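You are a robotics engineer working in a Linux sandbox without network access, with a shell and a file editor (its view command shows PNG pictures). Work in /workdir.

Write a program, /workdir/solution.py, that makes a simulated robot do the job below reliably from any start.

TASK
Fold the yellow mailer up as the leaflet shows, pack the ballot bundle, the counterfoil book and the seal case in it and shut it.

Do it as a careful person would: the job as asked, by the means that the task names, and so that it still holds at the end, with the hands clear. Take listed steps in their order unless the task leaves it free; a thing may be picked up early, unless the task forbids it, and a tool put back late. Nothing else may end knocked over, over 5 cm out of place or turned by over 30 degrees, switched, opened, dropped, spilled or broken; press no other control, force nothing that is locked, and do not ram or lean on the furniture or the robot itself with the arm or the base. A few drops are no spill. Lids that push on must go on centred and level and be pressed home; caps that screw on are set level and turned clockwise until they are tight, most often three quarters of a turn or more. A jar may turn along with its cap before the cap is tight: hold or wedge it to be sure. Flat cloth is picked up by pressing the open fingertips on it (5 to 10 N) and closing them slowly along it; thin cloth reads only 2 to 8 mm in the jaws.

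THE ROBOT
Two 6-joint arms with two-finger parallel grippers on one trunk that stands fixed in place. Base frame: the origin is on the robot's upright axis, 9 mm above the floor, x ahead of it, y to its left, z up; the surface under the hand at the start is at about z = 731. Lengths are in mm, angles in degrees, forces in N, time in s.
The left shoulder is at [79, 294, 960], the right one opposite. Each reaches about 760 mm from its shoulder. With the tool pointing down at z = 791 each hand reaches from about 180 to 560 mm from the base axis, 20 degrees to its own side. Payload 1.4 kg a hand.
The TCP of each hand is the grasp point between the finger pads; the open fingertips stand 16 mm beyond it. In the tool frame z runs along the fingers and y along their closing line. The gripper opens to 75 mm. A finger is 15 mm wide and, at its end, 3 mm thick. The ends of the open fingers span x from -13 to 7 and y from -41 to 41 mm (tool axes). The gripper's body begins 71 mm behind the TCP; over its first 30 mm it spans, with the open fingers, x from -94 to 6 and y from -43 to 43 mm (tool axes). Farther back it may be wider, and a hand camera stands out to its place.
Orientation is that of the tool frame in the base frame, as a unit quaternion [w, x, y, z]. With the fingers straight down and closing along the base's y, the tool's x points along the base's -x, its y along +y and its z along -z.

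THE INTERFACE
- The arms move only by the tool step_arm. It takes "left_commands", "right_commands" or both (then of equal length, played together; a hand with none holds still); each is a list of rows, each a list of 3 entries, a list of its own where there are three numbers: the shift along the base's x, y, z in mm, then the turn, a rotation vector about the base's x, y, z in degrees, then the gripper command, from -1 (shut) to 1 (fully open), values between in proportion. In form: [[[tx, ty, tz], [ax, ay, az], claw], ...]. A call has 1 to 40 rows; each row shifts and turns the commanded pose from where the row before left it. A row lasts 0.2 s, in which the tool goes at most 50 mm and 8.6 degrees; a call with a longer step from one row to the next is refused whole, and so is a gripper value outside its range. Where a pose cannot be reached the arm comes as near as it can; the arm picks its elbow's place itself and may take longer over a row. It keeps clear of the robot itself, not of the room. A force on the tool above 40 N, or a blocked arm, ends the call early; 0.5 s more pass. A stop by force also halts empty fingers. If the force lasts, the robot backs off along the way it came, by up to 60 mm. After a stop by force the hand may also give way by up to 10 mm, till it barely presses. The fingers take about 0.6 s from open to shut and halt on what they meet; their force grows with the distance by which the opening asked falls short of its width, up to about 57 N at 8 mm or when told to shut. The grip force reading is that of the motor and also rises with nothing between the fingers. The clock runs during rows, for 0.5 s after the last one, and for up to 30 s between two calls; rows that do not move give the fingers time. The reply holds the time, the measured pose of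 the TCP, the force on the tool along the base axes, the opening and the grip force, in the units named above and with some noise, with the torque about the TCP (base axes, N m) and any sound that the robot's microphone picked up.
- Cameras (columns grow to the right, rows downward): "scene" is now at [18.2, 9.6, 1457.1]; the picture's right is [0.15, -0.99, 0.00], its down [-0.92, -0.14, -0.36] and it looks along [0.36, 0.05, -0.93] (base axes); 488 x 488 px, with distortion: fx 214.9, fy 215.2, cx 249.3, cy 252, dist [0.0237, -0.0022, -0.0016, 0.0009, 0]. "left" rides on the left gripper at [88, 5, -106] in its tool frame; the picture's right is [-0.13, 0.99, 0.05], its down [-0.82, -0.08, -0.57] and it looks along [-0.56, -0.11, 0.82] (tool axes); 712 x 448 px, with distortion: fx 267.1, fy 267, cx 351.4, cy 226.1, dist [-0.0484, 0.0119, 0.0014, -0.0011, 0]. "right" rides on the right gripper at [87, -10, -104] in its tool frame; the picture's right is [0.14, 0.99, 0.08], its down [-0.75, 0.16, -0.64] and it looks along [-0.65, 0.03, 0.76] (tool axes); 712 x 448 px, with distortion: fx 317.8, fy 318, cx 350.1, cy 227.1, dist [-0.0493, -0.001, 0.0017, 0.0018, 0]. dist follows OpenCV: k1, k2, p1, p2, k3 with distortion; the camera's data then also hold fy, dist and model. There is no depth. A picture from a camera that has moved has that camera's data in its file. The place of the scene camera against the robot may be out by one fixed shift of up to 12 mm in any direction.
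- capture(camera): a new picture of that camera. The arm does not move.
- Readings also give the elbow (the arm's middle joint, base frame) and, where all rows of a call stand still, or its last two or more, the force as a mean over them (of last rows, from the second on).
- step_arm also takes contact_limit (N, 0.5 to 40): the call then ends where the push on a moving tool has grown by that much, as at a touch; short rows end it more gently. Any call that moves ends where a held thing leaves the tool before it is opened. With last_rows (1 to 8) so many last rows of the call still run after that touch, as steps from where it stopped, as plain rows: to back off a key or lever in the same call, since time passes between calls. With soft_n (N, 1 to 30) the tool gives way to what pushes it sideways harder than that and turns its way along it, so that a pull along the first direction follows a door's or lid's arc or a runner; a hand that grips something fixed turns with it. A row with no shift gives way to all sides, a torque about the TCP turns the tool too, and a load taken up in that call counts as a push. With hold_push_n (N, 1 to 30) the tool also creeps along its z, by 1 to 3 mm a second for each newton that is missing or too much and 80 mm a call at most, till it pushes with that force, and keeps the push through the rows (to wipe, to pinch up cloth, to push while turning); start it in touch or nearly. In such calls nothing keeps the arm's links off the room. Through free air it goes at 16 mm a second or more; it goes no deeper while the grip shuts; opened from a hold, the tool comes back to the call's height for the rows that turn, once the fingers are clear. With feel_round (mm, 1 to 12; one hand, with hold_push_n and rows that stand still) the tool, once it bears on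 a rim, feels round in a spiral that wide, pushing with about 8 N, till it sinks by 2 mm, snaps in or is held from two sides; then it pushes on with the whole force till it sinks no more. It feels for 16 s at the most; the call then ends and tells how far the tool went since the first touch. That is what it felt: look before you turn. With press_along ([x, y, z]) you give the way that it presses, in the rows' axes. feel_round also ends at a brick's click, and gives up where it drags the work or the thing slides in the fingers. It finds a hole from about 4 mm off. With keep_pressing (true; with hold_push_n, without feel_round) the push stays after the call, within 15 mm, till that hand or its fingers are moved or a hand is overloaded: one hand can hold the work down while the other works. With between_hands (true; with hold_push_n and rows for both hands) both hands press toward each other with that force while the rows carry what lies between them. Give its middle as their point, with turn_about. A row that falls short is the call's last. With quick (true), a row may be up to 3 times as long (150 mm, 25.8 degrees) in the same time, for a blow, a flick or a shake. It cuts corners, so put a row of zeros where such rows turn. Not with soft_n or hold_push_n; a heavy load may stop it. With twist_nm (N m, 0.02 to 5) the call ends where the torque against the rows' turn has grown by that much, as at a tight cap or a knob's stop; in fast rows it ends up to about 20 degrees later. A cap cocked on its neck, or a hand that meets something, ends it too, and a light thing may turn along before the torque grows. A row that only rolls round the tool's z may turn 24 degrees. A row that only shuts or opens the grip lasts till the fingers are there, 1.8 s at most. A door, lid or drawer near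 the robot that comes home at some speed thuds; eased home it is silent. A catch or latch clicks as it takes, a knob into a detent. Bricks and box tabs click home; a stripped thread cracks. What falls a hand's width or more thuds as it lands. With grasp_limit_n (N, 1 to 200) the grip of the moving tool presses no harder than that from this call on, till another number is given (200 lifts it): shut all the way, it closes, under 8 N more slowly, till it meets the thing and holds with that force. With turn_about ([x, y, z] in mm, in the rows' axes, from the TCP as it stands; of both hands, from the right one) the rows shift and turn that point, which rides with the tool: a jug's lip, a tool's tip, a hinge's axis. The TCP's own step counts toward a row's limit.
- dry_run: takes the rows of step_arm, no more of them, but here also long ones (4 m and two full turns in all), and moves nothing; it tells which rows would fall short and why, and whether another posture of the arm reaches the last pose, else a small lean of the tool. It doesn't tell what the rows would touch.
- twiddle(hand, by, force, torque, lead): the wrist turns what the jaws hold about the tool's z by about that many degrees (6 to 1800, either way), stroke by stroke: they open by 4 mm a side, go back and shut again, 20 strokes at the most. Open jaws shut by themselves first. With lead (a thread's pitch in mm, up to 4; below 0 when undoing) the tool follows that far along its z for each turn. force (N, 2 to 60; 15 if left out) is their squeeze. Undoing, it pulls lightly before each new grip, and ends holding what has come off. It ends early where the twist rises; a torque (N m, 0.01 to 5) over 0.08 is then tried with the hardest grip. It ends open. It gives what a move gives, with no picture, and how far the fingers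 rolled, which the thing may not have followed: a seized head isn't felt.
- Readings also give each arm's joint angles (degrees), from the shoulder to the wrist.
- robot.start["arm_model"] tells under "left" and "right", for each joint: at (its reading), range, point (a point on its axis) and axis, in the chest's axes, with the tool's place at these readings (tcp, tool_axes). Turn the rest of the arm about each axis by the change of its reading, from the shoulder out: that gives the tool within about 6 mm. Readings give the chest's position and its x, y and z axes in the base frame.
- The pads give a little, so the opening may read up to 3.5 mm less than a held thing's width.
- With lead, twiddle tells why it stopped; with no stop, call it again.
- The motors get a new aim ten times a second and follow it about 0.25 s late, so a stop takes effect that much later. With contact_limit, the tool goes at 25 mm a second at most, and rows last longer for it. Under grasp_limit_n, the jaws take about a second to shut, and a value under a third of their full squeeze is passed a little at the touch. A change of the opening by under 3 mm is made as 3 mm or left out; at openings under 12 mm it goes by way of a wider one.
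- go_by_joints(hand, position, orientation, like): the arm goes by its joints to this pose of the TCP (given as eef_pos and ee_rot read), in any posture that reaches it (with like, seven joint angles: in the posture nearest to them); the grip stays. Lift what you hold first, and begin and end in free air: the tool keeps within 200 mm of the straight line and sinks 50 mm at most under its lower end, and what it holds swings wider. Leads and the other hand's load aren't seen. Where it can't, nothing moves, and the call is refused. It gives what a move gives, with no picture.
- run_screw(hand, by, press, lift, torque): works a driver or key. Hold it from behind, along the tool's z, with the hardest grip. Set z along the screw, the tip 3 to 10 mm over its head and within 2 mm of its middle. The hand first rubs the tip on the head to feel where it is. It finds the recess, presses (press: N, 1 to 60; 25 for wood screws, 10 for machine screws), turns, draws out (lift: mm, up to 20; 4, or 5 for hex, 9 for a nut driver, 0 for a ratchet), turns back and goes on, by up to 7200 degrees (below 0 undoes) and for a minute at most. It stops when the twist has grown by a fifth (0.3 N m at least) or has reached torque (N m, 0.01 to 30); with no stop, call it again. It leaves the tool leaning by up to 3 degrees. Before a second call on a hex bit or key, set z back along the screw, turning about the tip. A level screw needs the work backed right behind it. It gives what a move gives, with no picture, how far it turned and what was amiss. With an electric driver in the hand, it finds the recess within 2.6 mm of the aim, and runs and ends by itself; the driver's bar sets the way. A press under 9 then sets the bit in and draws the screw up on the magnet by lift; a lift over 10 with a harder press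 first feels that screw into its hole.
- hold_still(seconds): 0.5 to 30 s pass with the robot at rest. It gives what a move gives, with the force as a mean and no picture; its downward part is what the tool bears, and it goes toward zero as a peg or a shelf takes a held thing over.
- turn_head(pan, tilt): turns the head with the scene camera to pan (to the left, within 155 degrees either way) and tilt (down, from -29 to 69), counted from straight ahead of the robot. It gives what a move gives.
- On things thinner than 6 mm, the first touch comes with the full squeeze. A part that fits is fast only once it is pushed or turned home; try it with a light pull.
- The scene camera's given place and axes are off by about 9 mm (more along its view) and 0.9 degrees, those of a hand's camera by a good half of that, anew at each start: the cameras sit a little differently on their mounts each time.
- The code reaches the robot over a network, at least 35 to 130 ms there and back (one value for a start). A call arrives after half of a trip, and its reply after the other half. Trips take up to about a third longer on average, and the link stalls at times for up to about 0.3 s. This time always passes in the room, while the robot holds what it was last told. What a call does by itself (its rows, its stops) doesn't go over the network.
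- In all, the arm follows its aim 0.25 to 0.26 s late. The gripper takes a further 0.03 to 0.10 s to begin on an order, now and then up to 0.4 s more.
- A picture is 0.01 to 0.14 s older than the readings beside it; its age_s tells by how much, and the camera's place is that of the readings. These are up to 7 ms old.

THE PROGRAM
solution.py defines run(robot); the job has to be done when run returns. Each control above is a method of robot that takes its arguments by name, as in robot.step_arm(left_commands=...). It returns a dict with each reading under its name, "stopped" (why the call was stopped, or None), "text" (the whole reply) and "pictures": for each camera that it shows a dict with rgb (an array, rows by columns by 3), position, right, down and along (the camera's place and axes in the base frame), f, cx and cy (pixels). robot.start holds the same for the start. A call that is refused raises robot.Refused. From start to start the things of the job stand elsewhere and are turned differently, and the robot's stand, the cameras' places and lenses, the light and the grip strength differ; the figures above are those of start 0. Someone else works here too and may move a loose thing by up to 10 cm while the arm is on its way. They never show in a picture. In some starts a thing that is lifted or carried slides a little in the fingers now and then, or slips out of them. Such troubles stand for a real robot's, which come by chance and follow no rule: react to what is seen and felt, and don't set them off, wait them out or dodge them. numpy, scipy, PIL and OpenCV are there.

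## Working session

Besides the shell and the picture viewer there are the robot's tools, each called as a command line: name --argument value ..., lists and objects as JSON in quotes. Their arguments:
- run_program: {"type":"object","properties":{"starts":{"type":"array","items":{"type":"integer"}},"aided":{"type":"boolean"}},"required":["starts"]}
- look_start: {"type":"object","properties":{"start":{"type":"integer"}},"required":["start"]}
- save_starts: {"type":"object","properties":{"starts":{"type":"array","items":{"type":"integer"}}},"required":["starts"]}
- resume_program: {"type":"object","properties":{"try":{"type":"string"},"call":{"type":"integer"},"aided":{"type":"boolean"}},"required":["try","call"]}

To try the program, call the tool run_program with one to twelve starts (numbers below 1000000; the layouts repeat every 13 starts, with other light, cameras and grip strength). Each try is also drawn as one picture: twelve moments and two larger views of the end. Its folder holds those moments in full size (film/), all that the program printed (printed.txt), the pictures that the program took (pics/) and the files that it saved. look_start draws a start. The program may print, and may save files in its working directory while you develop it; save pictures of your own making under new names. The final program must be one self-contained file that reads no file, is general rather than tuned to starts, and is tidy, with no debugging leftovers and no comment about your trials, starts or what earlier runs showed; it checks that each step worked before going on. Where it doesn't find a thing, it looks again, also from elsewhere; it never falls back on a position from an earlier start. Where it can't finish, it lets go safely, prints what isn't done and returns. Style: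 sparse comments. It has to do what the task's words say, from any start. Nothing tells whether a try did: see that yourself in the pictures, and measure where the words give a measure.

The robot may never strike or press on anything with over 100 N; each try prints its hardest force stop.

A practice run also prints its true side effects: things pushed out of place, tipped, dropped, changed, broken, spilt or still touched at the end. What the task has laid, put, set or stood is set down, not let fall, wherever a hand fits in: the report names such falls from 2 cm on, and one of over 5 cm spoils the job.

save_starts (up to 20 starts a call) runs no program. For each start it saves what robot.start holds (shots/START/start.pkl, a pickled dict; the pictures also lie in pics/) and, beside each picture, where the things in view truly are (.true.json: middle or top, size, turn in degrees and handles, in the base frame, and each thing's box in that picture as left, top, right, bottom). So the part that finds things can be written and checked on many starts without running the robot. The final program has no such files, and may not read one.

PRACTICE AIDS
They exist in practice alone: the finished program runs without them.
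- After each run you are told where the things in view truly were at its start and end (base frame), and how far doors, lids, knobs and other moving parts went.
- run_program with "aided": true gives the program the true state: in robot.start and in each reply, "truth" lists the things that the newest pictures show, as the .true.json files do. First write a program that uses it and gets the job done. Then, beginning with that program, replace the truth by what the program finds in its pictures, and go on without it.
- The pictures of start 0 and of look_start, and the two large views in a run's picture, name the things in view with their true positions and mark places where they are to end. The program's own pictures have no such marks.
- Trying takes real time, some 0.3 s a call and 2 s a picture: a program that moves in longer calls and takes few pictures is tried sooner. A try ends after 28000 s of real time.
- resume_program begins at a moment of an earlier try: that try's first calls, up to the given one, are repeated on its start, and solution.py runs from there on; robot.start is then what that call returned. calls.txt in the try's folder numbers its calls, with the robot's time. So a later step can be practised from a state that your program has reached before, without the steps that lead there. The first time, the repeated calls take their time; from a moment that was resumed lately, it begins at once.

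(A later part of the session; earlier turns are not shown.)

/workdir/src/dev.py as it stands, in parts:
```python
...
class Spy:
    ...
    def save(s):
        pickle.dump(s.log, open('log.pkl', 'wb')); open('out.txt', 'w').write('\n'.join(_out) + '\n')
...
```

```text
truly, parts that move: yellow mailer left wall top turns from 90 (shut) to 0 (open) degrees: 0 at the start, -0.2 to 92.4 on the way, 90.1 at the end; yellow mailer left inner wall turns from 90 (shut) to 0 (open) degrees: 0 at the start, 0 to 115.3 on the way, 89.3 at the end; yellow mailer left outer wall turns from 90 (shut) to 0 (open) degrees: 0 at the start, 0 to 90.4 on the way, 89.6 at the end; yellow mailer front wall turns from 90 (shut) to 0 (open) degrees: 0 at the start, 0 to 160 on the way, 89.3 at the end; yellow mailer left back ear turns from 90 (shut) to 0 (open) degrees: 0 at the start, -29.1 to 157.2 on the way, 89.6 at the end; yellow mailer right front ear turns from 90 (shut) to 0 (open) degrees: -0 at the start, -73.2 to 172 on the way, 89.6 at the end; yellow mailer left front ear turns from 90 (shut) to 0 (open) degrees: -0 at the start, -73.2 to 171.9 on the way, 89.6 at the end; yellow mailer left lid wing turns from 90 (shut) to 0 (open) degrees: 0 at the start, 0 to 170.3 on the way, 93.2 at the end

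start 711: the program ran to its end; ended at 995 s after 519 calls; force stops 0; side effects: none; picture: runs/122_start711/film.png
truly, at the start (base frame, mm): yellow mailer middle [422.0, -108.0, 743.0], turned 27.0 degrees; ballot bundle middle [462.0, 487.0, 749.0], turned -72.0 degrees; yellow mailer inside top [420.0, -105.0, 744.0], turned 27.0 degrees; counterfoil book middle [482.0, -340.0, 749.0], turned -23.0 degrees; seal case middle [609.0, 348.0, 749.0], turned -116.0 degrees; yellow mailer left outer wall middle [292.0, -173.0, 743.0], turned to -0.0 degrees (shut 90.0, open 0.0); yellow mailer left wall top middle [256.0, -191.0, 743.0], turned to 0.0 degrees (shut 90.0, open 0.0); yellow mailer left back ear middle [255.0, -78.0, 743.0], turned to 0.0 degrees (shut 90.0, open 0.0); yellow mailer left inner wall middle [221.0, -208.0, 743.0], turned to 0.0 degrees (shut 90.0, open 0.0); yellow mailer left front ear middle [346.0, -259.0, 743.0], turned to -0.0 degrees (shut 90.0, open 0.0); yellow mailer back wall middle [376.0, -16.0, 743.0], turned to -0.0 degrees (shut 90.0, open 0.0); yellow mailer front wall middle [468.0, -200.0, 743.0], turned to 0.0 degrees (shut 90.0, open 0.0); yellow mailer left lid wing middle [219.0, 20.0, 743.0], turned to 0.0 degrees (shut 90.0, open 0.0); yellow mailer lid middle [330.0, 75.0, 743.0], turned to -0.0 degrees (shut 90.0, open 0.0); yellow mailer right back ear middle [497.0, 43.0, 743.0], turned to 0.0 degrees (shut 90.0, open 0.0); yellow mailer right outer wall middle [551.0, -43.0, 743.0], turned to 0.0 degrees (shut 90.0, open 0.0)
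truly, at the end (base frame, mm): yellow mailer middle [410.0, -9.0, 743.0], turned -87.0 degrees; yellow mailer right wall top middle [414.0, -114.0, 816.0], turned to 90.2 degrees (shut 90.0, open 0.0); yellow mailer left wall top middle [405.0, 96.0, 816.0], turned to 89.4 degrees (shut 90.0, open 0.0); yellow mailer right front ear middle [378.0, -116.0, 778.0], turned to 89.6 degrees (shut 90.0, open 0.0); yellow mailer right outer wall middle [414.0, -118.0, 780.0], turned to 89.6 degrees (shut 90.0, open 0.0); yellow mailer left front ear middle [368.0, 94.0, 778.0], turned to 89.6 degrees (shut 90.0, open 0.0); yellow mailer left outer wall middle [405.0, 99.0, 780.0], turned to 89.6 degrees (shut 90.0, open 0.0); yellow mailer right inner wall middle [414.0, -111.0, 780.0], turned to 89.3 degrees (shut 90.0, open 0.0); yellow mailer right lid wing middle [414.0, -105.0, 786.0], turned to 92.3 degrees (shut 90.0, open 0.0); yellow mailer left inner wall middle [405.0, 92.0, 780.0], turned to 90.0 degrees (shut 90.0, open 0.0); yellow mailer left lid wing middle [406.0, 86.0, 786.0], turned to 93.2 degrees (shut 90.0, open 0.0); yellow mailer front wall middle [343.0, -12.0, 779.0], turned to 89.3 degrees (shut 90.0, open 0.0); yellow mailer lid middle [410.0, -9.0, 814.0], turned to 91.0 degrees (shut 90.0, open 0.0); yellow mailer tuck flap middle [346.0, -12.0, 778.0], turned to 88.7 degrees (shut 90.0, open 0.0); yellow mailer back wall middle [475.0, -6.0, 780.0], turned to 91.0 degrees (shut 90.0, open 0.0)
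truly, parts that move: yellow mailer left outer wall turns from 90 (shut) to 0 (open) degrees: -0 at the start, -0 to 90.4 on the way, 89.6 at the end; yellow mailer left wall top turns from 90 (shut) to 0 (open) degrees: 0 at the start, -0.1 to 92.2 on the way, 89.4 at the end; yellow mailer left back ear turns from 90 (shut) to 0 (open) degrees: 0 at the start, -28.9 to 156.2 on the way, 89.6 at the end; yellow mailer left inner wall turns from 90 (shut) to 0 (open) degrees: 0 at the start, 0 to 111.1 on the way, 90 at the end; yellow mailer left front ear turns from 90 (shut) to 0 (open) degrees: -0 at the start, -71.6 to 171.9 on the way, 89.6 at the end; yellow mailer back wall turns from 90 (shut) to 0 (open) degrees: -0 at the start, -1 to 149.3 on the way, 91 at the end; yellow mailer front wall turns from 90 (shut) to 0 (open) degrees: 0 at the start, 0 to 159.5 on the way, 89.3 at the end; yellow mailer left lid wing turns from 90 (shut) to 0 (open) degrees: 0 at the start, 0 to 170.3 on the way, 93.2 at the end
```

View /workdir/runs/122_start708/film.png

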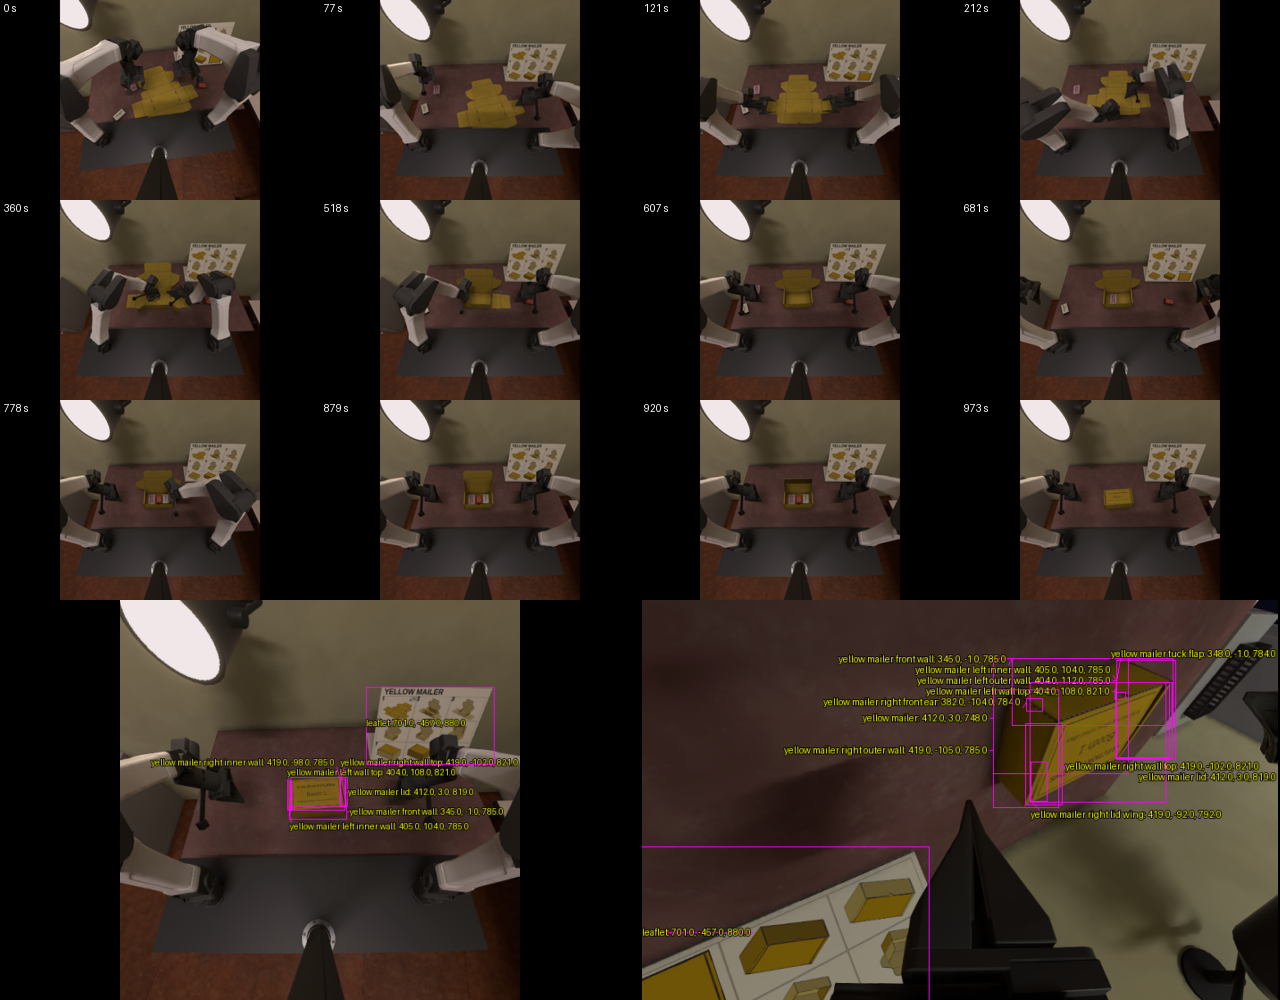

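```bash
cd /workdir; ls runs/122_start700 runs/122_start700/film; ls runs/122_start700/pics | tail -30; for d in runs/122_*; do echo $d $(cat $d/printed.txt | head -5); done; tail -n 60 solution.py
```

```text
runs/122_start700:
calls.txt
film
film.png
pics
printed.txt
solution.py

runs/122_start700/film:
00_0s.png
01_75s.png
02_142s.png
03_237s.png
04_409s.png
05_522s.png
06_620s.png
07_720s.png
08_806s.png
09_862s.png
10_930s.png
11_982s.png
507_scene.json
507_scene.png
514_left.json
514_left.png
515_right.json
515_right.png
516_scene.json
516_scene.png
520_right.json
520_right.png
521_scene.json
521_scene.png
530_left.json
530_left.png
531_right.json
531_right.png
532_scene.json
532_scene.png
535_right.json
535_right.png
539_left.json
539_left.png
540_right.json
540_right.png
551_left.json
551_left.png
552_right.json
552_right.png
553_scene.json
553_scene.png
runs/122_start700
runs/122_start701 put the counterfoil book aside: the counterfoil book is not in the hand
runs/122_start702
runs/122_start703
runs/122_start704
runs/122_start705 latch the right wall: the tabs do not click
runs/122_start706 put the seal case aside: the seal case is not in the hand
runs/122_start707
runs/122_start708 pack the ballot bundle: the ballot bundle is not in the hand
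runs/122_start709
runs/122_start710
runs/122_start711
        slid = max(self.miss("right")[2], 0)
        self.box.fold.update(tuck=90.0, lid=90.0)
        self.go("right", *[lowered(angle) for angle in (15, 30, 45, 58, 70)], mm=6)
        self.go("left", on_lid(70, gap=50).but([0, 100, 0]), on_lid(70, gap=30))
        self.go("left", on_lid(70, 3), mm=6)
        last = self.here("right")
        self.go("right", last.but(grip=last.grip + 4), last.but(-60 * last.T[:3, 2], last.grip + 10), mm=8)
        self.go("right", HOME)

    def shut(self):
        if self.box.fold["lid"] > 30:
            raise Trouble("the lid has sprung half open")
        self.box.fast |= {"left wing", "right wing"}
        self.span_tuck()
        self.lower_lid()
        self.go("left", on_lid(80, 4), on_lid(90, 4), on_lid(90, 10), mm=5, rest=2)
        self.go("left", on_lid(90), on_lid(90, gap=70), mm=8)

    def bend(self, act, least, *creases, also=(), tries=6):
        self.attempt("fold the " + " and the ".join(creases), act,
                     lambda: all(self.box.fold[crease] > least for crease in creases), *creases, *also, tries=tries)

    def steps(self):
        yield "find the things", self.look_around
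        yield "clear a space", self.clear_space
        yield "lay the mailer straight", lambda: self.slide(360)
        yield "check the hands against the cameras", self.refine
        yield "lift a wing", lambda: self.bend(self.lift_wing, 8, "left wing", tries=10)
        yield "crease the front wall", lambda: self.bend(self.crease_front, 13, "front")
        yield "raise the front wall", lambda: self.bend(
            self.raise_front, 70, "front", also=("left front ear", "right front ear"))
        yield "crease the back wall", lambda: self.bend(self.crease_back, 18, "back")
        yield "raise the back wall", lambda: self.bend(self.raise_back, 70, "back")
        for hand in ("right", "left"):
            yield f"fold the {hand} ears in", lambda h=hand: self.bend(
                lambda: self.fold_ears(h), 77, h + " back ear", h + " front ear", also=("front", "back"))
        for hand, act in (("left", self.first_side), ("right", self.second_side)):
            yield f"roll the {hand} wall in", lambda h=hand, a=act: self.attempt(
                f"latch the {h} wall", a, lambda: h + " inner" in self.box.fast, "front", "back", *side_creases(h))
        for name in ITEMS:
            yield f"pack the {name}", lambda n=name: self.attempt(
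                f"pack the {n}", lambda: self.load(n), lambda: self.is_packed(n), tries=8)
        yield "make room for the wings", self.gather
        for hand in SIDE:
            yield f"fold the {hand} wing", lambda h=hand: self.bend(lambda: self.fold_wing(h), 87, h + " wing")
        yield "fold the tuck", lambda: self.bend(self.crease_tuck, 28, "tuck")
        yield "shut the lid", lambda: self.attempt(
            "shut the lid", self.shut, lambda: self.box.fold["lid"] > 84 and self.quality > 0.88, "lid", "tuck")


def run(robot):
    job = Job(robot)
    steps = list(job.steps())
    for number, (_, step) in enumerate(steps):
        try:
            step()
        except Exception as trouble:
            job.let_go()
            print(f"Stopped: {trouble}. Not done:", ", ".join(what for what, _ in steps[number:]))
            return
```

```bash
cd /workdir && cat > tmp/fin.py <<'E'
import glob,sys
from PIL import Image, ImageDraw
ds=sorted(glob.glob(f'runs/{sys.argv[1]}_*'))
W=Image.new('RGB',(6*260,4*230))
for k,d in enumerate(ds):
    sc=sorted(glob.glob(d+'/pics/*_scene.png'))
    for j,f in enumerate((sc[-3],sc[-1])):
        im=Image.open(f).convert('RGB'); w,h=im.size
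        c=im.crop((w//2-65,h//2-75,w//2+65,h//2+40)).resize((260,230),Image.LANCZOS)
        ImageDraw.Draw(c).text((3,3),d[-3:]+' '+f.split('/')[-1],fill='white')
        W.paste(c,((k%3*2+j)*260,k//3*230))
W.save('tmp/fin.png')
E
python tmp/fin.py 122
```

```text
(no output)
```

View /workdir/tmp/fin.png

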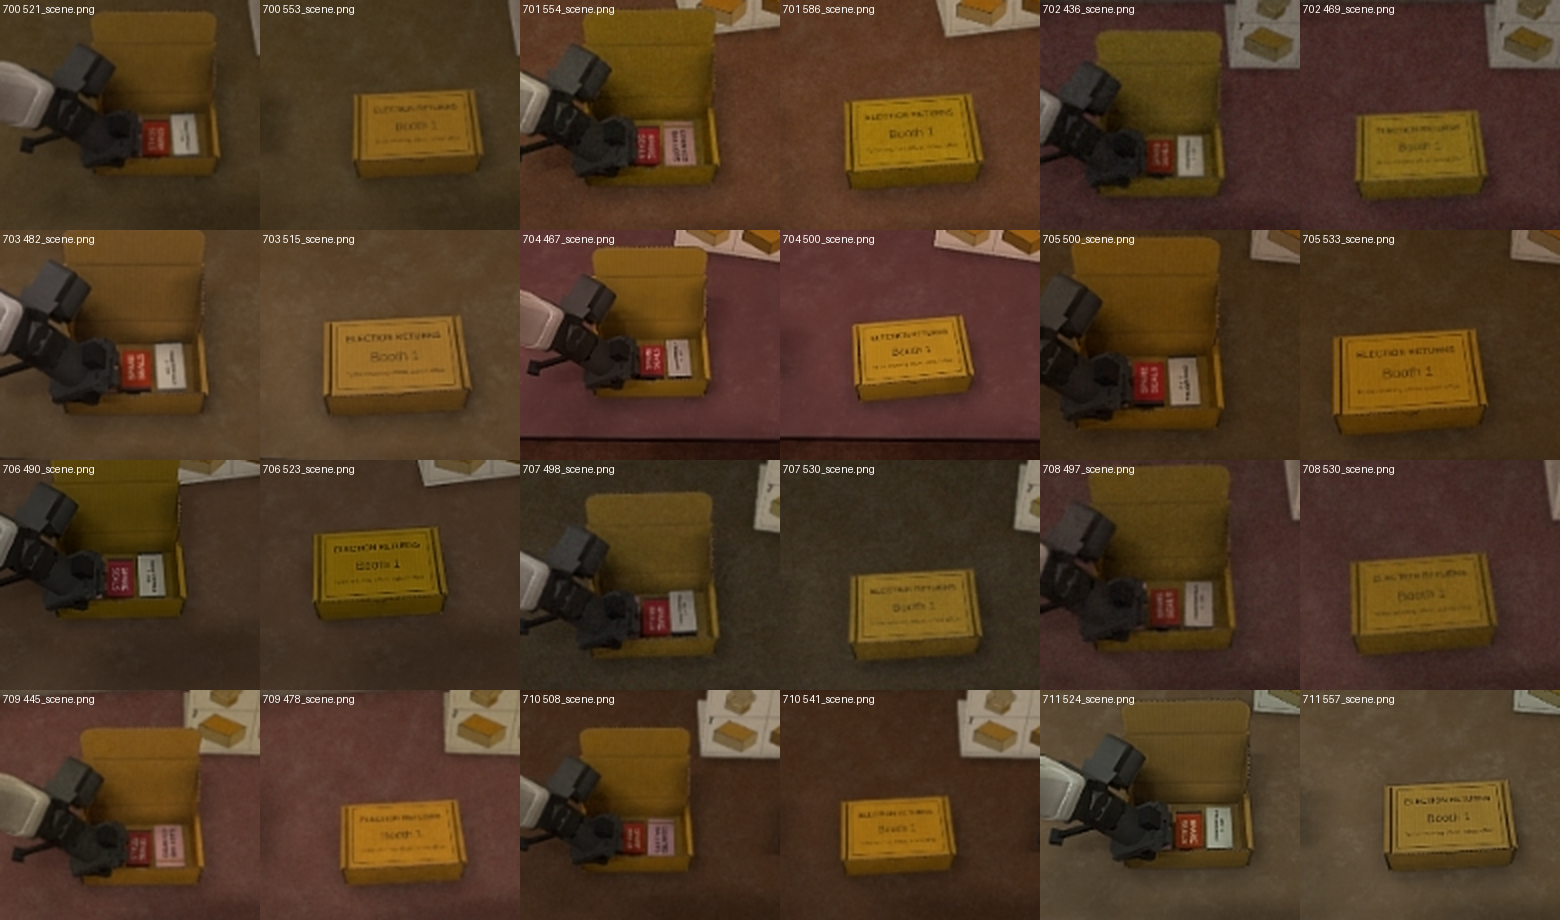

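```bash
cd /workdir && sed -i 's/(sc\[-3\],sc\[-1\])/(sc[-2],sc[-1])/' tmp/fin.py && python tmp/fin.py 122; grep -n "not in the hand" -B32 -A30 solution.py | sed -n 1,110p; head -5 runs/122_start708/calls.txt | cut -c1-250
```

```text
978-                self.travel(hand, *path[:2])
979-                self.arms.move({hand: path[2:]}, mm=10)
980-                return self.travel(hand, HOME.of(hand))
981-        raise Trouble(f"the {name} is out of reach")
982-
983-    def pick(self, name, hand, place, lean, grip=75):
984-        """Lifts an item after a last look at it from close by."""
985-        for _ in range(3):
986-            grasp = grasp_at(place, lean, grip)
987-            self.travel(hand, grasp.but([0, 0, 110]), grasp.but([0, 0, 55]), rest=1)
988-            if not self.spot(self.capture(hand), name, 0.3, 130):
989-                raise Trouble(f"the {name} is not under the hand")
990-            seen = max((self.items[name] @ pose(R=rz(a)) for a in (0, 180)), key=lambda T: T[:3, 0] @ place[:3, 0])
991-            moved, place = inv(place) @ seen, seen
992-            if norm(moved[:3, 3]) < 25 and abs(heading(moved)) < 12:
993-                # The hand's camera looks along the item and is no surer of that direction than the head's.
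994-                place = place @ pose([-moved[0, 3] / 2, 0, 0])
995-                break
996-            if best_grasp(place, self.obstacles(), [lean], grip) is None or ease(hand, grasp_at(place, lean)) < 7:
997-                raise Trouble(f"the {name} has moved")
998-        grasp = grasp_at(place, lean, grip)
999-        self.arms.move({hand: [grasp.but([0, 0, 30])]}, mm=12, rest=1)
1000-        grasp = grasp.but((grasp.tip - self.arms.at(hand)[:3, 3]) * [0.7, 0.7, 0])
1001-        self.arms.move({hand: [grasp.but([0, 0, 20]), grasp]}, mm=8)
1002-        self.arms.move({hand: [grasp.but(grip=0)]}, rest=5, grasp_limit_n=18)
1003-        self.check_held(name, hand)
1004-        self.carried = name, hand, place, lean
1005-        self.arms.move({hand: [grasp.but([0, 0, 100], 0)]}, mm=20)
1006-        self.check_held(name, hand)
1007-
1008-    def check_held(self, name, hand):
1009-        if abs(self.arms.opening(hand) - ITEMS[name][1]) > 4:
1010:            raise Trouble(f"the {name} is not in the hand")
1011-
1012-    def put(self, name, hand, place, lean):
1013-        grasp, free = grasp_at(place, lean, 0), ITEMS[name][1] + 4
1014-        self.arms.move({hand: [grasp.but([0, 0, 35])]}, mm=20, rest=1)
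1015-        self.check_held(name, hand)
1016-        grasp = grasp.but((grasp.tip - self.arms.at(hand)[:3, 3]) * [0.7, 0.7, 0])
1017-        self.arms.move({hand: [grasp.but([0, 0, -1])]}, mm=8, rest=1)
1018-        self.arms.move({hand: [grasp.but([0, 0, -1], free)]}, rest=3)
1019-        self.arms.move({hand: [grasp.but([0, 0, z], free) for z in (8, 16, 25, 100)]})
1020-        self.items[name], self.carried = place, None
1021-
1022-    def let_go(self):
1023-        """An item that is still in the hand is first put back."""
1024-        if self.carried:
1025-            (name, hand, place, lean), self.carried = self.carried, None
1026-            with suppress(Trouble, self.robot.Refused):
1027-                self.check_held(name, hand)
1028-                now, above = self.arms.aim[hand], grasp_at(place, lean, 0).but([0, 0, 100])
1029-                self.arms.move({hand: [now.but([0, 0, above.tip[2] - now.tip[2]], 0)]}, mm=20)
1030-                self.travel(hand, above, mm=20)
1031-                self.put(name, hand, place, lean)
1032-        super().let_go()
1033-
1034-    def handy(self, name, grip=75):
1035-        """A grasp for an item, which is pushed to where there is one."""
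1036-        for _ in range(4):
1037-            self.locate(name)
1038-            grasp = best_grasp(self.items[name], self.obstacles(), (PACKING_LEAN, 15, 0, 42, -15, 47), grip)
1039-            if grasp:
1040-                return grasp
1 3.4 s step_arm
2 4.6 s turn_head
3 4.7 s capture
4 8.1 s step_arm
5 8.2 s capture
```

View /workdir/tmp/fin.png

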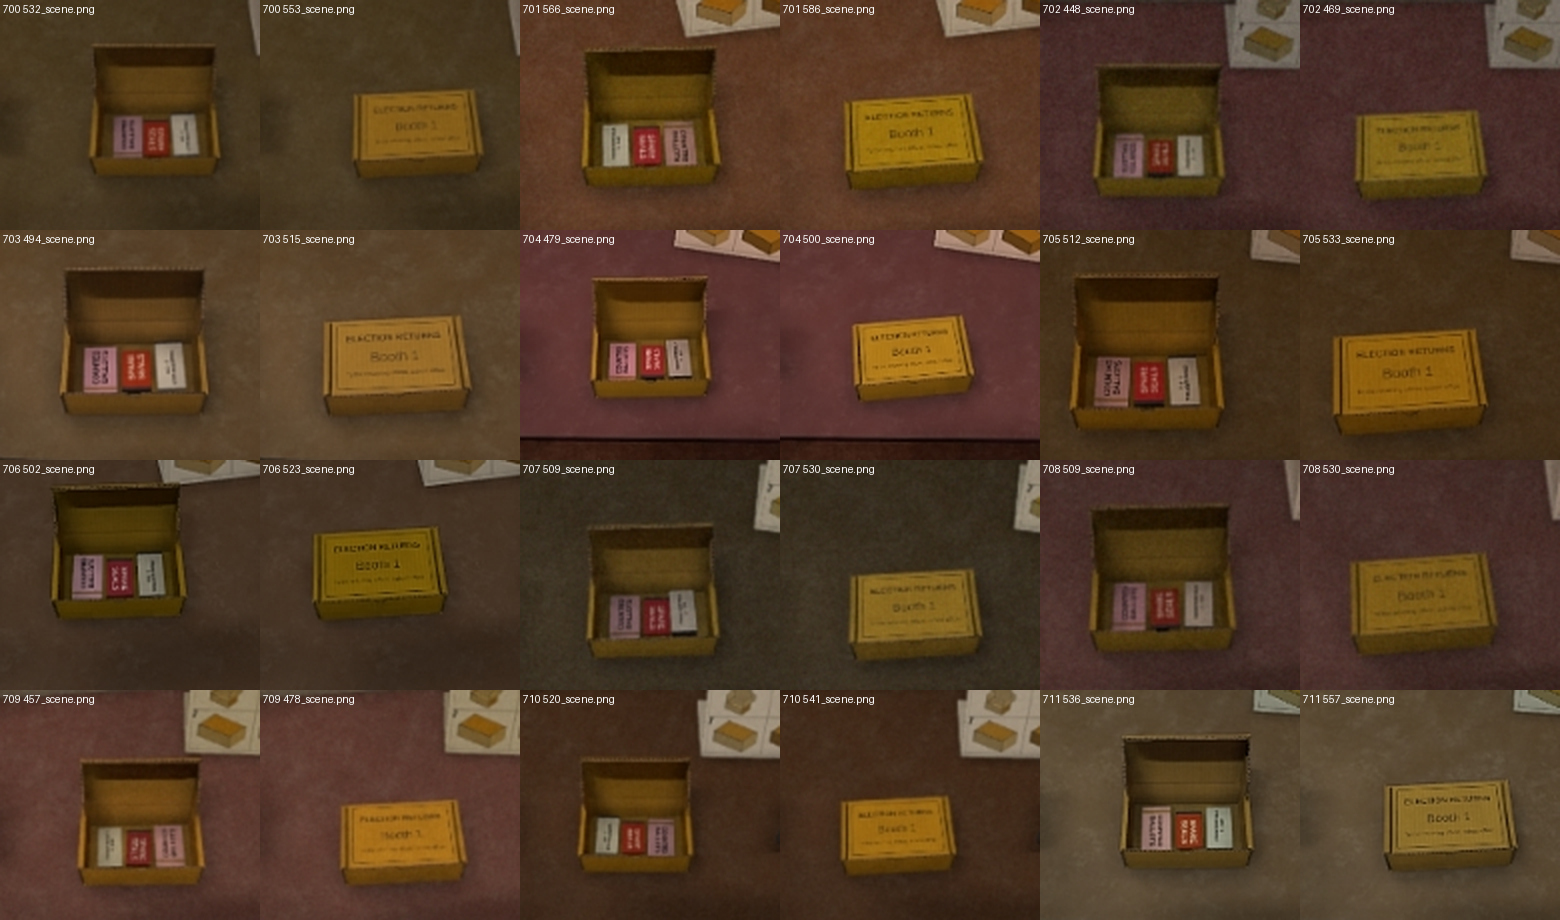

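run_program --starts '[712,725,1713,2714,3715,4716,5717,6718,7719,8720,9721,10722]'

```text
start 712: the program ran to its end; ended at 1079 s after 548 calls; force stops 0; side effects: none; picture: runs/123_start712/film.png
truly, at the start (base frame, mm): yellow mailer middle [423.0, 74.0, 737.0], turned 138.0 degrees; ballot bundle middle [580.0, 318.0, 744.0], turned 157.0 degrees; yellow mailer inside top [420.0, 71.0, 739.0], turned 138.0 degrees; counterfoil book middle [425.0, -389.0, 744.0], turned -175.0 degrees; seal case middle [436.0, 374.0, 744.0], turned 131.0 degrees; yellow mailer lid middle [285.0, -77.0, 737.0], turned to -0.0 degrees (shut 90.0, open 0.0); yellow mailer right lid wing middle [193.0, 6.0, 737.0], turned to 0.0 degrees (shut 90.0, open 0.0); yellow mailer back wall middle [353.0, -2.0, 737.0], turned to -0.0 degrees (shut 90.0, open 0.0); yellow mailer right back ear middle [254.0, 90.0, 737.0], turned to 0.0 degrees (shut 90.0, open 0.0); yellow mailer tuck flap middle [220.0, -150.0, 737.0], turned to -0.0 degrees (shut 90.0, open 0.0); yellow mailer right inner wall middle [256.0, 225.0, 737.0], turned to 0.0 degrees (shut 90.0, open 0.0); yellow mailer right wall top middle [286.0, 198.0, 737.0], turned to 0.0 degrees (shut 90.0, open 0.0); yellow mailer right outer wall middle [315.0, 172.0, 737.0], turned to -0.0 degrees (shut 90.0, open 0.0); yellow mailer right front ear middle [391.0, 240.0, 737.0], turned to -0.0 degrees (shut 90.0, open 0.0); yellow mailer left lid wing middle [377.0, -161.0, 737.0], turned to 0.0 degrees (shut 90.0, open 0.0); yellow mailer left back ear middle [455.0, -92.0, 737.0], turned to 0.0 degrees (shut 90.0, open 0.0)
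truly, at the end (base frame, mm): yellow mailer middle [401.0, -2.0, 737.0], turned -86.0 degrees; yellow mailer left wall top middle [393.0, 103.0, 811.0], turned to 90.1 degrees (shut 90.0, open 0.0); yellow mailer right wall top middle [408.0, -107.0, 811.0], turned to 89.8 degrees (shut 90.0, open 0.0); yellow mailer right front ear middle [372.0, -110.0, 773.0], turned to 89.6 degrees (shut 90.0, open 0.0); yellow mailer left front ear middle [356.0, 100.0, 773.0], turned to 89.6 degrees (shut 90.0, open 0.0); yellow mailer left outer wall middle [393.0, 106.0, 774.0], turned to 89.6 degrees (shut 90.0, open 0.0); yellow mailer right outer wall middle [409.0, -110.0, 774.0], turned to 89.6 degrees (shut 90.0, open 0.0); yellow mailer left inner wall middle [393.0, 99.0, 774.0], turned to 89.3 degrees (shut 90.0, open 0.0); yellow mailer right inner wall middle [408.0, -103.0, 775.0], turned to 89.7 degrees (shut 90.0, open 0.0); yellow mailer left lid wing middle [394.0, 93.0, 781.0], turned to 93.4 degrees (shut 90.0, open 0.0); yellow mailer right lid wing middle [408.0, -97.0, 781.0], turned to 94.2 degrees (shut 90.0, open 0.0); yellow mailer front wall middle [334.0, -7.0, 774.0], turned to 89.3 degrees (shut 90.0, open 0.0); yellow mailer lid middle [401.0, -2.0, 808.0], turned to 91.0 degrees (shut 90.0, open 0.0); yellow mailer tuck flap middle [337.0, -7.0, 773.0], turned to 88.7 degrees (shut 90.0, open 0.0); yellow mailer back wall middle [466.0, 3.0, 774.0], turned to 91.0 degrees (shut 90.0, open 0.0); leaflet middle [717.0, -437.0, 869.0], turned -102.0 degrees
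truly, parts that move: yellow mailer lid turns from 90 (shut) to 0 (open) degrees: -0 at the start, -15.2 to 91 on the way, 91 at the end; yellow mailer right lid wing turns from 90 (shut) to 0 (open) degrees: 0 at the start, 0 to 169 on the way, 94.2 at the end; yellow mailer back wall turns from 90 (shut) to 0 (open) degrees: -0 at the start, -0.8 to 149.9 on the way, 91 at the end; yellow mailer right back ear turns from 90 (shut) to 0 (open) degrees: 0 at the start, -31.3 to 172 on the way, 89.6 at the end; yellow mailer tuck flap turns from 90 (shut) to 0 (open) degrees: -0 at the start, -1.3 to 140.5 on the way, 88.7 at the end; yellow mailer right inner wall turns from 90 (shut) to 0 (open) degrees: 0 at the start, 0 to 110.7 on the way, 89.7 at the end; yellow mailer right wall top turns from 90 (shut) to 0 (open) degrees: 0 at the start, -0.3 to 95.9 on the way, 89.8 at the end; yellow mailer right outer wall turns from 90 (shut) to 0 (open) degrees: -0 at the start, -0.1 to 90.4 on the way, 89.6 at the end

start 725: the program ran to its end; ended at 1151 s after 591 calls; force stops 0; side effects: none; picture: runs/123_start725/film.png
truly, at the start (base frame, mm): yellow mailer middle [423.0, 74.0, 743.0], turned 138.0 degrees; ballot bundle middle [580.0, 318.0, 749.0], turned 157.0 degrees; yellow mailer inside top [420.0, 71.0, 744.0], turned 138.0 degrees; counterfoil book middle [425.0, -389.0, 749.0], turned -175.0 degrees; seal case middle [436.0, 374.0, 749.0], turned 131.0 degrees; yellow mailer right front ear middle [391.0, 240.0, 743.0], turned to -0.0 degrees (shut 90.0, open 0.0); yellow mailer right wall top middle [286.0, 198.0, 743.0], turned to 0.0 degrees (shut 90.0, open 0.0); yellow mailer right outer wall middle [315.0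, 172.0, 743.0], turned to -0.0 degrees (shut 90.0, open 0.0); yellow mailer right inner wall middle [256.0, 225.0, 743.0], turned to 0.0 degrees (shut 90.0, open 0.0); yellow mailer lid middle [285.0, -77.0, 743.0], turned to -0.0 degrees (shut 90.0, open 0.0); yellow mailer right lid wing middle [193.0, 6.0, 743.0], turned to 0.0 degrees (shut 90.0, open 0.0); yellow mailer back wall middle [353.0, -2.0, 743.0], turned to -0.0 degrees (shut 90.0, open 0.0); yellow mailer tuck flap middle [220.0, -150.0, 743.0], turned to -0.0 degrees (shut 90.0, open 0.0); yellow mailer right back ear middle [254.0, 90.0, 743.0], turned to 0.0 degrees (shut 90.0, open 0.0); yellow mailer front wall middle [492.0, 151.0, 743.0], turned to 0.0 degrees (shut 90.0, open 0.0); yellow mailer left lid wing middle [377.0, -161.0, 743.0], turned to 0.0 degrees (shut 90.0, open 0.0)
truly, at the end (base frame, mm): yellow mailer middle [403.0, -4.0, 743.0], turned -86.0 degrees; yellow mailer right wall top middle [411.0, -109.0, 816.0], turned to 90.9 degrees (shut 90.0, open 0.0); yellow mailer left wall top middle [395.0, 101.0, 816.0], turned to 89.5 degrees (shut 90.0, open 0.0); yellow mailer right front ear middle [374.0, -112.0, 778.0], turned to 89.6 degrees (shut 90.0, open 0.0); yellow mailer left front ear middle [359.0, 98.0, 778.0], turned to 89.6 degrees (shut 90.0, open 0.0); yellow mailer right outer wall middle [411.0, -113.0, 780.0], turned to 89.6 degrees (shut 90.0, open 0.0); yellow mailer left outer wall middle [395.0, 104.0, 780.0], turned to 89.6 degrees (shut 90.0, open 0.0); yellow mailer right inner wall middle [410.0, -105.0, 780.0], turned to 88.5 degrees (shut 90.0, open 0.0); yellow mailer left inner wall middle [396.0, 97.0, 780.0], turned to 89.9 degrees (shut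 90.0, open 0.0); yellow mailer right lid wing middle [410.0, -100.0, 786.0], turned to 92.6 degrees (shut 90.0, open 0.0); yellow mailer left lid wing middle [397.0, 91.0, 786.0], turned to 93.3 degrees (shut 90.0, open 0.0); yellow mailer front wall middle [336.0, -9.0, 779.0], turned to 89.3 degrees (shut 90.0, open 0.0); yellow mailer tuck flap middle [339.0, -9.0, 778.0], turned to 88.7 degrees (shut 90.0, open 0.0); yellow mailer lid middle [403.0, -4.0, 814.0], turned to 91.0 degrees (shut 90.0, open 0.0); leaflet middle [717.0, -437.0, 874.0], turned -102.0 degrees
truly, parts that move: yellow mailer right front ear turns from 90 (shut) to 0 (open) degrees: -0 at the start, -74.3 to 172 on the way, 89.6 at the end; yellow mailer right wall top turns from 90 (shut) to 0 (open) degrees: 0 at the start, -0.3 to 96.1 on the way, 90.9 at the end; yellow mailer right outer wall turns from 90 (shut) to 0 (open) degrees: -0 at the start, -0 to 90.4 on the way, 89.6 at the end; yellow mailer right inner wall turns from 90 (shut) to 0 (open) degrees: 0 at the start, 0 to 109.9 on the way, 88.5 at the end; yellow mailer lid turns from 90 (shut) to 0 (open) degrees: -0 at the start, -15.4 to 91 on the way, 91 at the end; yellow mailer right lid wing turns from 90 (shut) to 0 (open) degrees: 0 at the start, 0 to 169 on the way, 92.6 at the end; yellow mailer back wall turns from 90 (shut) to 0 (open) degrees: -0 at the start, -0.8 to 149.8 on the way, 91 at the end; yellow mailer tuck flap turns from 90 (shut) to 0 (open) degrees: -0 at the start, -1.7 to 139.8 on the way, 88.7 at the end
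pack the ballot bundle: the ballot bundle is not in the hand
pack the seal case: the seal case is not in the hand

start 1713: the program ran to its end; ended at 1097 s after 549 calls; force stops 0; side effects: none; picture: runs/123_start1713/film.png
truly, at the start (base frame, mm): yellow mailer middle [423.0, 74.0, 749.0], turned 138.0 degrees; ballot bundle middle [580.0, 318.0, 755.0], turned 157.0 degrees; yellow mailer inside top [420.0, 71.0, 750.0], turned 138.0 degrees; counterfoil book middle [425.0, -389.0, 755.0], turned -175.0 degrees; seal case middle [436.0, 374.0, 755.0], turned 131.0 degrees; yellow mailer lid middle [285.0, -77.0, 749.0], turned to -0.0 degrees (shut 90.0, open 0.0); yellow mailer right lid wing middle [193.0, 6.0, 749.0], turned to 0.0 degrees (shut 90.0, open 0.0); yellow mailer back wall middle [353.0, -2.0, 749.0], turned to -0.0 degrees (shut 90.0, open 0.0); yellow mailer right back ear middle [254.0, 90.0, 749.0], turned to 0.0 degrees (shut 90.0, open 0.0); yellow mailer tuck flap middle [220.0, -150.0, 749.0], turned to -0.0 degrees (shut 90.0, open 0.0); yellow mailer right wall top middle [286.0, 198.0, 749.0], turned to 0.0 degrees (shut 90.0, open 0.0); yellow mailer right outer wall middle [315.0, 172.0, 749.0], turned to -0.0 degrees (shut 90.0, open 0.0); yellow mailer right front ear middle [391.0, 240.0, 749.0], turned to -0.0 degrees (shut 90.0, open 0.0); yellow mailer right inner wall middle [256.0, 225.0, 749.0], turned to 0.0 degrees (shut 90.0, open 0.0); yellow mailer left lid wing middle [377.0, -161.0, 749.0], turned to 0.0 degrees (shut 90.0, open 0.0); yellow mailer left back ear middle [455.0, -92.0, 749.0], turned to 0.0 degrees (shut 90.0, open 0.0)
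truly, at the end (base frame, mm): yellow mailer middle [401.0, -1.0, 749.0], turned -85.0 degrees; yellow mailer left wall top middle [393.0, 104.0, 822.0], turned to 89.2 degrees (shut 90.0, open 0.0); yellow mailer right wall top middle [409.0, -106.0, 822.0], turned to 91.3 degrees (shut 90.0, open 0.0); yellow mailer right front ear middle [373.0, -109.0, 784.0], turned to 89.6 degrees (shut 90.0, open 0.0); yellow mailer left front ear middle [356.0, 101.0, 784.0], turned to 89.6 degrees (shut 90.0, open 0.0); yellow mailer left outer wall middle [392.0, 107.0, 785.0], turned to 89.6 degrees (shut 90.0, open 0.0); yellow mailer right outer wall middle [410.0, -109.0, 785.0], turned to 89.6 degrees (shut 90.0, open 0.0); yellow mailer left inner wall middle [393.0, 100.0, 786.0], turned to 90.2 degrees (shut 90.0, open 0.0); yellow mailer right inner wall middle [409.0, -102.0, 785.0], turned to 88.2 degrees (shut 90.0, open 0.0); yellow mailer left lid wing middle [394.0, 94.0, 792.0], turned to 93.4 degrees (shut 90.0, open 0.0); yellow mailer right lid wing middle [409.0, -96.0, 792.0], turned to 92.9 degrees (shut 90.0, open 0.0); yellow mailer front wall middle [334.0, -6.0, 785.0], turned to 89.3 degrees (shut 90.0, open 0.0); yellow mailer tuck flap middle [337.0, -6.0, 784.0], turned to 88.7 degrees (shut 90.0, open 0.0); yellow mailer lid middle [401.0, -1.0, 819.0], turned to 91.0 degrees (shut 90.0, open 0.0); yellow mailer back wall middle [467.0, 4.0, 785.0], turned to 91.0 degrees (shut 90.0, open 0.0); leaflet middle [717.0, -437.0, 880.0], turned -102.0 degrees
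truly, parts that move: yellow mailer lid turns from 90 (shut) to 0 (open) degrees: -0 at the start, -15.3 to 91 on the way, 91 at the end; yellow mailer right lid wing turns from 90 (shut) to 0 (open) degrees: 0 at the start, 0 to 168.8 on the way, 92.9 at the end; yellow mailer back wall turns from 90 (shut) to 0 (open) degrees: -0 at the start, -0.8 to 149.5 on the way, 91 at the end; yellow mailer right back ear turns from 90 (shut) to 0 (open) degrees: 0 at the start, -29.8 to 169.3 on the way, 89.6 at the end; yellow mailer tuck flap turns from 90 (shut) to 0 (open) degrees: -0 at the start, -1.5 to 142.5 on the way, 88.7 at the end; yellow mailer right wall top turns from 90 (shut) to 0 (open) degrees: 0 at the start, -0.3 to 96.3 on the way, 91.3 at the end; yellow mailer right outer wall turns from 90 (shut) to 0 (open) degrees: -0 at the start, -0 to 90.3 on the way, 89.6 at the end; yellow mailer right front ear turns from 90 (shut) to 0 (open) degrees: -0 at the start, -72.8 to 172 on the way, 89.6 at the end

start 2714: the program ran to its end; ended at 1072 s after 588 calls; force stops 0; side effects: none; picture: runs/123_start2714/film.png
truly, at the start (base frame, mm): yellow mailer middle [423.0, 74.0, 745.0], turned 138.0 degrees; ballot bundle middle [580.0, 318.0, 751.0], turned 157.0 degrees; yellow mailer inside top [420.0, 71.0, 746.0], turned 138.0 degrees; counterfoil book middle [425.0, -389.0, 751.0], turned -175.0 degrees; seal case middle [436.0, 374.0, 751.0], turned 131.0 degrees; yellow mailer lid middle [285.0, -77.0, 745.0], turned to -0.0 degrees (shut 90.0, open 0.0); yellow mailer tuck flap middle [220.0, -150.0, 745.0], turned to -0.0 degrees (shut 90.0, open 0.0); yellow mailer right lid wing middle [193.0, 6.0, 745.0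], turned to 0.0 degrees (shut 90.0, open 0.0); yellow mailer back wall middle [353.0, -2.0, 745.0], turned to -0.0 degrees (shut 90.0, open 0.0); yellow mailer left lid wing middle [377.0, -161.0, 745.0], turned to 0.0 degrees (shut 90.0, open 0.0); yellow mailer right back ear middle [254.0, 90.0, 745.0], turned to 0.0 degrees (shut 90.0, open 0.0); yellow mailer left back ear middle [455.0, -92.0, 745.0], turned to 0.0 degrees (shut 90.0, open 0.0); yellow mailer right outer wall middle [315.0, 172.0, 745.0], turned to -0.0 degrees (shut 90.0, open 0.0); yellow mailer right wall top middle [286.0, 198.0, 745.0], turned to 0.0 degrees (shut 90.0, open 0.0); yellow mailer left outer wall middle [530.0, -23.0, 745.0], turned to -0.0 degrees (shut 90.0, open 0.0); yellow mailer right inner wall middle [256.0, 225.0, 745.0], turned to 0.0 degrees (shut 90.0, open 0.0)
truly, at the end (base frame, mm): yellow mailer middle [406.0, 1.0, 745.0], turned -86.0 degrees; yellow mailer left wall top middle [399.0, 106.0, 818.0], turned to 90.3 degrees (shut 90.0, open 0.0); yellow mailer right wall top middle [413.0, -104.0, 818.0], turned to 90.6 degrees (shut 90.0, open 0.0); yellow mailer right front ear middle [377.0, -107.0, 781.0], turned to 89.6 degrees (shut 90.0, open 0.0); yellow mailer left front ear middle [362.0, 103.0, 781.0], turned to 89.6 degrees (shut 90.0, open 0.0); yellow mailer left outer wall middle [399.0, 109.0, 782.0], turned to 89.6 degrees (shut 90.0, open 0.0); yellow mailer left inner wall middle [399.0, 102.0, 782.0], turned to 89.1 degrees (shut 90.0, open 0.0); yellow mailer right outer wall middle [414.0, -108.0, 782.0], turned to 89.6 degrees (shut 90.0, open 0.0); yellow mailer left lid wing middle [400.0, 96.0, 788.0], turned to 93.0 degrees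 (shut 90.0, open 0.0); yellow mailer right inner wall middle [413.0, -101.0, 782.0], turned to 88.9 degrees (shut 90.0, open 0.0); yellow mailer right lid wing middle [413.0, -95.0, 788.0], turned to 93.2 degrees (shut 90.0, open 0.0); yellow mailer lid middle [406.0, 1.0, 816.0], turned to 91.0 degrees (shut 90.0, open 0.0); yellow mailer front wall middle [339.0, -4.0, 781.0], turned to 89.3 degrees (shut 90.0, open 0.0); yellow mailer tuck flap middle [342.0, -4.0, 780.0], turned to 88.7 degrees (shut 90.0, open 0.0); leaflet middle [717.0, -437.0, 876.0], turned -102.0 degrees
truly, parts that move: yellow mailer lid turns from 90 (shut) to 0 (open) degrees: -0 at the start, -17 to 91 on the way, 91 at the end; yellow mailer tuck flap turns from 90 (shut) to 0 (open) degrees: -0 at the start, -0.6 to 141.8 on the way, 88.7 at the end; yellow mailer right lid wing turns from 90 (shut) to 0 (open) degrees: 0 at the start, 0 to 170.4 on the way, 93.2 at the end; yellow mailer back wall turns from 90 (shut) to 0 (open) degrees: -0 at the start, -0.9 to 149.3 on the way, 91 at the end; yellow mailer left lid wing turns from 90 (shut) to 0 (open) degrees: 0 at the start, 0 to 170.1 on the way, 93 at the end; yellow mailer right back ear turns from 90 (shut) to 0 (open) degrees: 0 at the start, -29.1 to 170.7 on the way, 89.6 at the end; yellow mailer left back ear turns from 90 (shut) to 0 (open) degrees: 0 at the start, -29.1 to 158.2 on the way, 89.6 at the end; yellow mailer right outer wall turns from 90 (shut) to 0 (open) degrees: -0 at the start, -0 to 90.3 on the way, 89.6 at the end

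start 3715: the program ran to its end; ended at 1018 s after 529 calls; force stops 0; side effects: none; picture: runs/123_start3715/film.png
truly, at the start (base frame, mm): yellow mailer middle [423.0, 74.0, 737.0], turned 138.0 degrees; ballot bundle middle [580.0, 318.0, 744.0], turned 157.0 degrees; yellow mailer inside top [420.0, 71.0, 739.0], turned 138.0 degrees; counterfoil book middle [425.0, -389.0, 744.0], turned -175.0 degrees; seal case middle [436.0, 374.0, 744.0], turned 131.0 degrees; yellow mailer lid middle [285.0, -77.0, 737.0], turned to -0.0 degrees (shut 90.0, open 0.0); yellow mailer back wall middle [353.0, -2.0, 737.0], turned to -0.0 degrees (shut 90.0, open 0.0); yellow mailer left lid wing middle [377.0, -161.0, 737.0], turned to 0.0 degrees (shut 90.0, open 0.0); yellow mailer right outer wall middle [315.0, 172.0, 737.0], turned to -0.0 degrees (shut 90.0, open 0.0); yellow mailer right wall top middle [286.0, 198.0, 737.0], turned to 0.0 degrees (shut 90.0, open 0.0); yellow mailer tuck flap middle [220.0, -150.0, 737.0], turned to -0.0 degrees (shut 90.0, open 0.0); yellow mailer left back ear middle [455.0, -92.0, 737.0], turned to 0.0 degrees (shut 90.0, open 0.0); yellow mailer right front ear middle [391.0, 240.0, 737.0], turned to -0.0 degrees (shut 90.0, open 0.0); yellow mailer right inner wall middle [256.0, 225.0, 737.0], turned to 0.0 degrees (shut 90.0, open 0.0); yellow mailer right lid wing middle [193.0, 6.0, 737.0], turned to 0.0 degrees (shut 90.0, open 0.0); yellow mailer right back ear middle [254.0, 90.0, 737.0], turned to 0.0 degrees (shut 90.0, open 0.0)
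truly, at the end (base frame, mm): yellow mailer middle [403.0, -2.0, 737.0], turned -84.0 degrees; yellow mailer left wall top middle [392.0, 102.0, 810.0], turned to 90.1 degrees (shut 90.0, open 0.0); yellow mailer right wall top middle [414.0, -107.0, 810.0], turned to 90.3 degrees (shut 90.0, open 0.0); yellow mailer right front ear middle [377.0, -111.0, 773.0], turned to 89.6 degrees (shut 90.0, open 0.0); yellow mailer left front ear middle [355.0, 98.0, 773.0], turned to 89.6 degrees (shut 90.0, open 0.0); yellow mailer left outer wall middle [391.0, 106.0, 774.0], turned to 89.6 degrees (shut 90.0, open 0.0); yellow mailer right outer wall middle [414.0, -110.0, 774.0], turned to 89.6 degrees (shut 90.0, open 0.0); yellow mailer left inner wall middle [392.0, 99.0, 774.0], turned to 89.3 degrees (shut 90.0, open 0.0); yellow mailer right inner wall middle [413.0, -103.0, 774.0], turned to 89.1 degrees (shut 90.0, open 0.0); yellow mailer left lid wing middle [393.0, 93.0, 780.0], turned to 92.6 degrees (shut 90.0, open 0.0); yellow mailer right lid wing middle [413.0, -97.0, 780.0], turned to 93.0 degrees (shut 90.0, open 0.0); yellow mailer front wall middle [336.0, -9.0, 774.0], turned to 89.3 degrees (shut 90.0, open 0.0); yellow mailer tuck flap middle [339.0, -9.0, 773.0], turned to 88.7 degrees (shut 90.0, open 0.0); yellow mailer lid middle [403.0, -2.0, 808.0], turned to 91.0 degrees (shut 90.0, open 0.0); yellow mailer back wall middle [468.0, 5.0, 774.0], turned to 91.0 degrees (shut 90.0, open 0.0); leaflet middle [717.0, -437.0, 868.0], turned -102.0 degrees
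truly, parts that move: yellow mailer lid turns from 90 (shut) to 0 (open) degrees: -0 at the start, -16.5 to 91 on the way, 91 at the end; yellow mailer back wall turns from 90 (shut) to 0 (open) degrees: -0 at the start, -0.8 to 149.7 on the way, 91 at the end; yellow mailer left lid wing turns from 90 (shut) to 0 (open) degrees: 0 at the start, 0 to 169.2 on the way, 92.6 at the end; yellow mailer right outer wall turns from 90 (shut) to 0 (open) degrees: -0 at the start, -0 to 90.4 on the way, 89.6 at the end; yellow mailer right wall top turns from 90 (shut) to 0 (open) degrees: 0 at the start, -0.4 to 96.5 on the way, 90.3 at the end; yellow mailer tuck flap turns from 90 (shut) to 0 (open) degrees: -0 at the start, -0.3 to 138.4 on the way, 88.7 at the end; yellow mailer left back ear turns from 90 (shut) to 0 (open) degrees: 0 at the start, -30.5 to 161.4 on the way, 89.6 at the end; yellow mailer right front ear turns from 90 (shut) to 0 (open) degrees: -0 at the start, -73.7 to 172 on the way, 89.6 at the end

start 4716: the program ran to its end; ended at 1074 s after 583 calls; force stops 0; side effects: none; picture: runs/123_start4716/film.png
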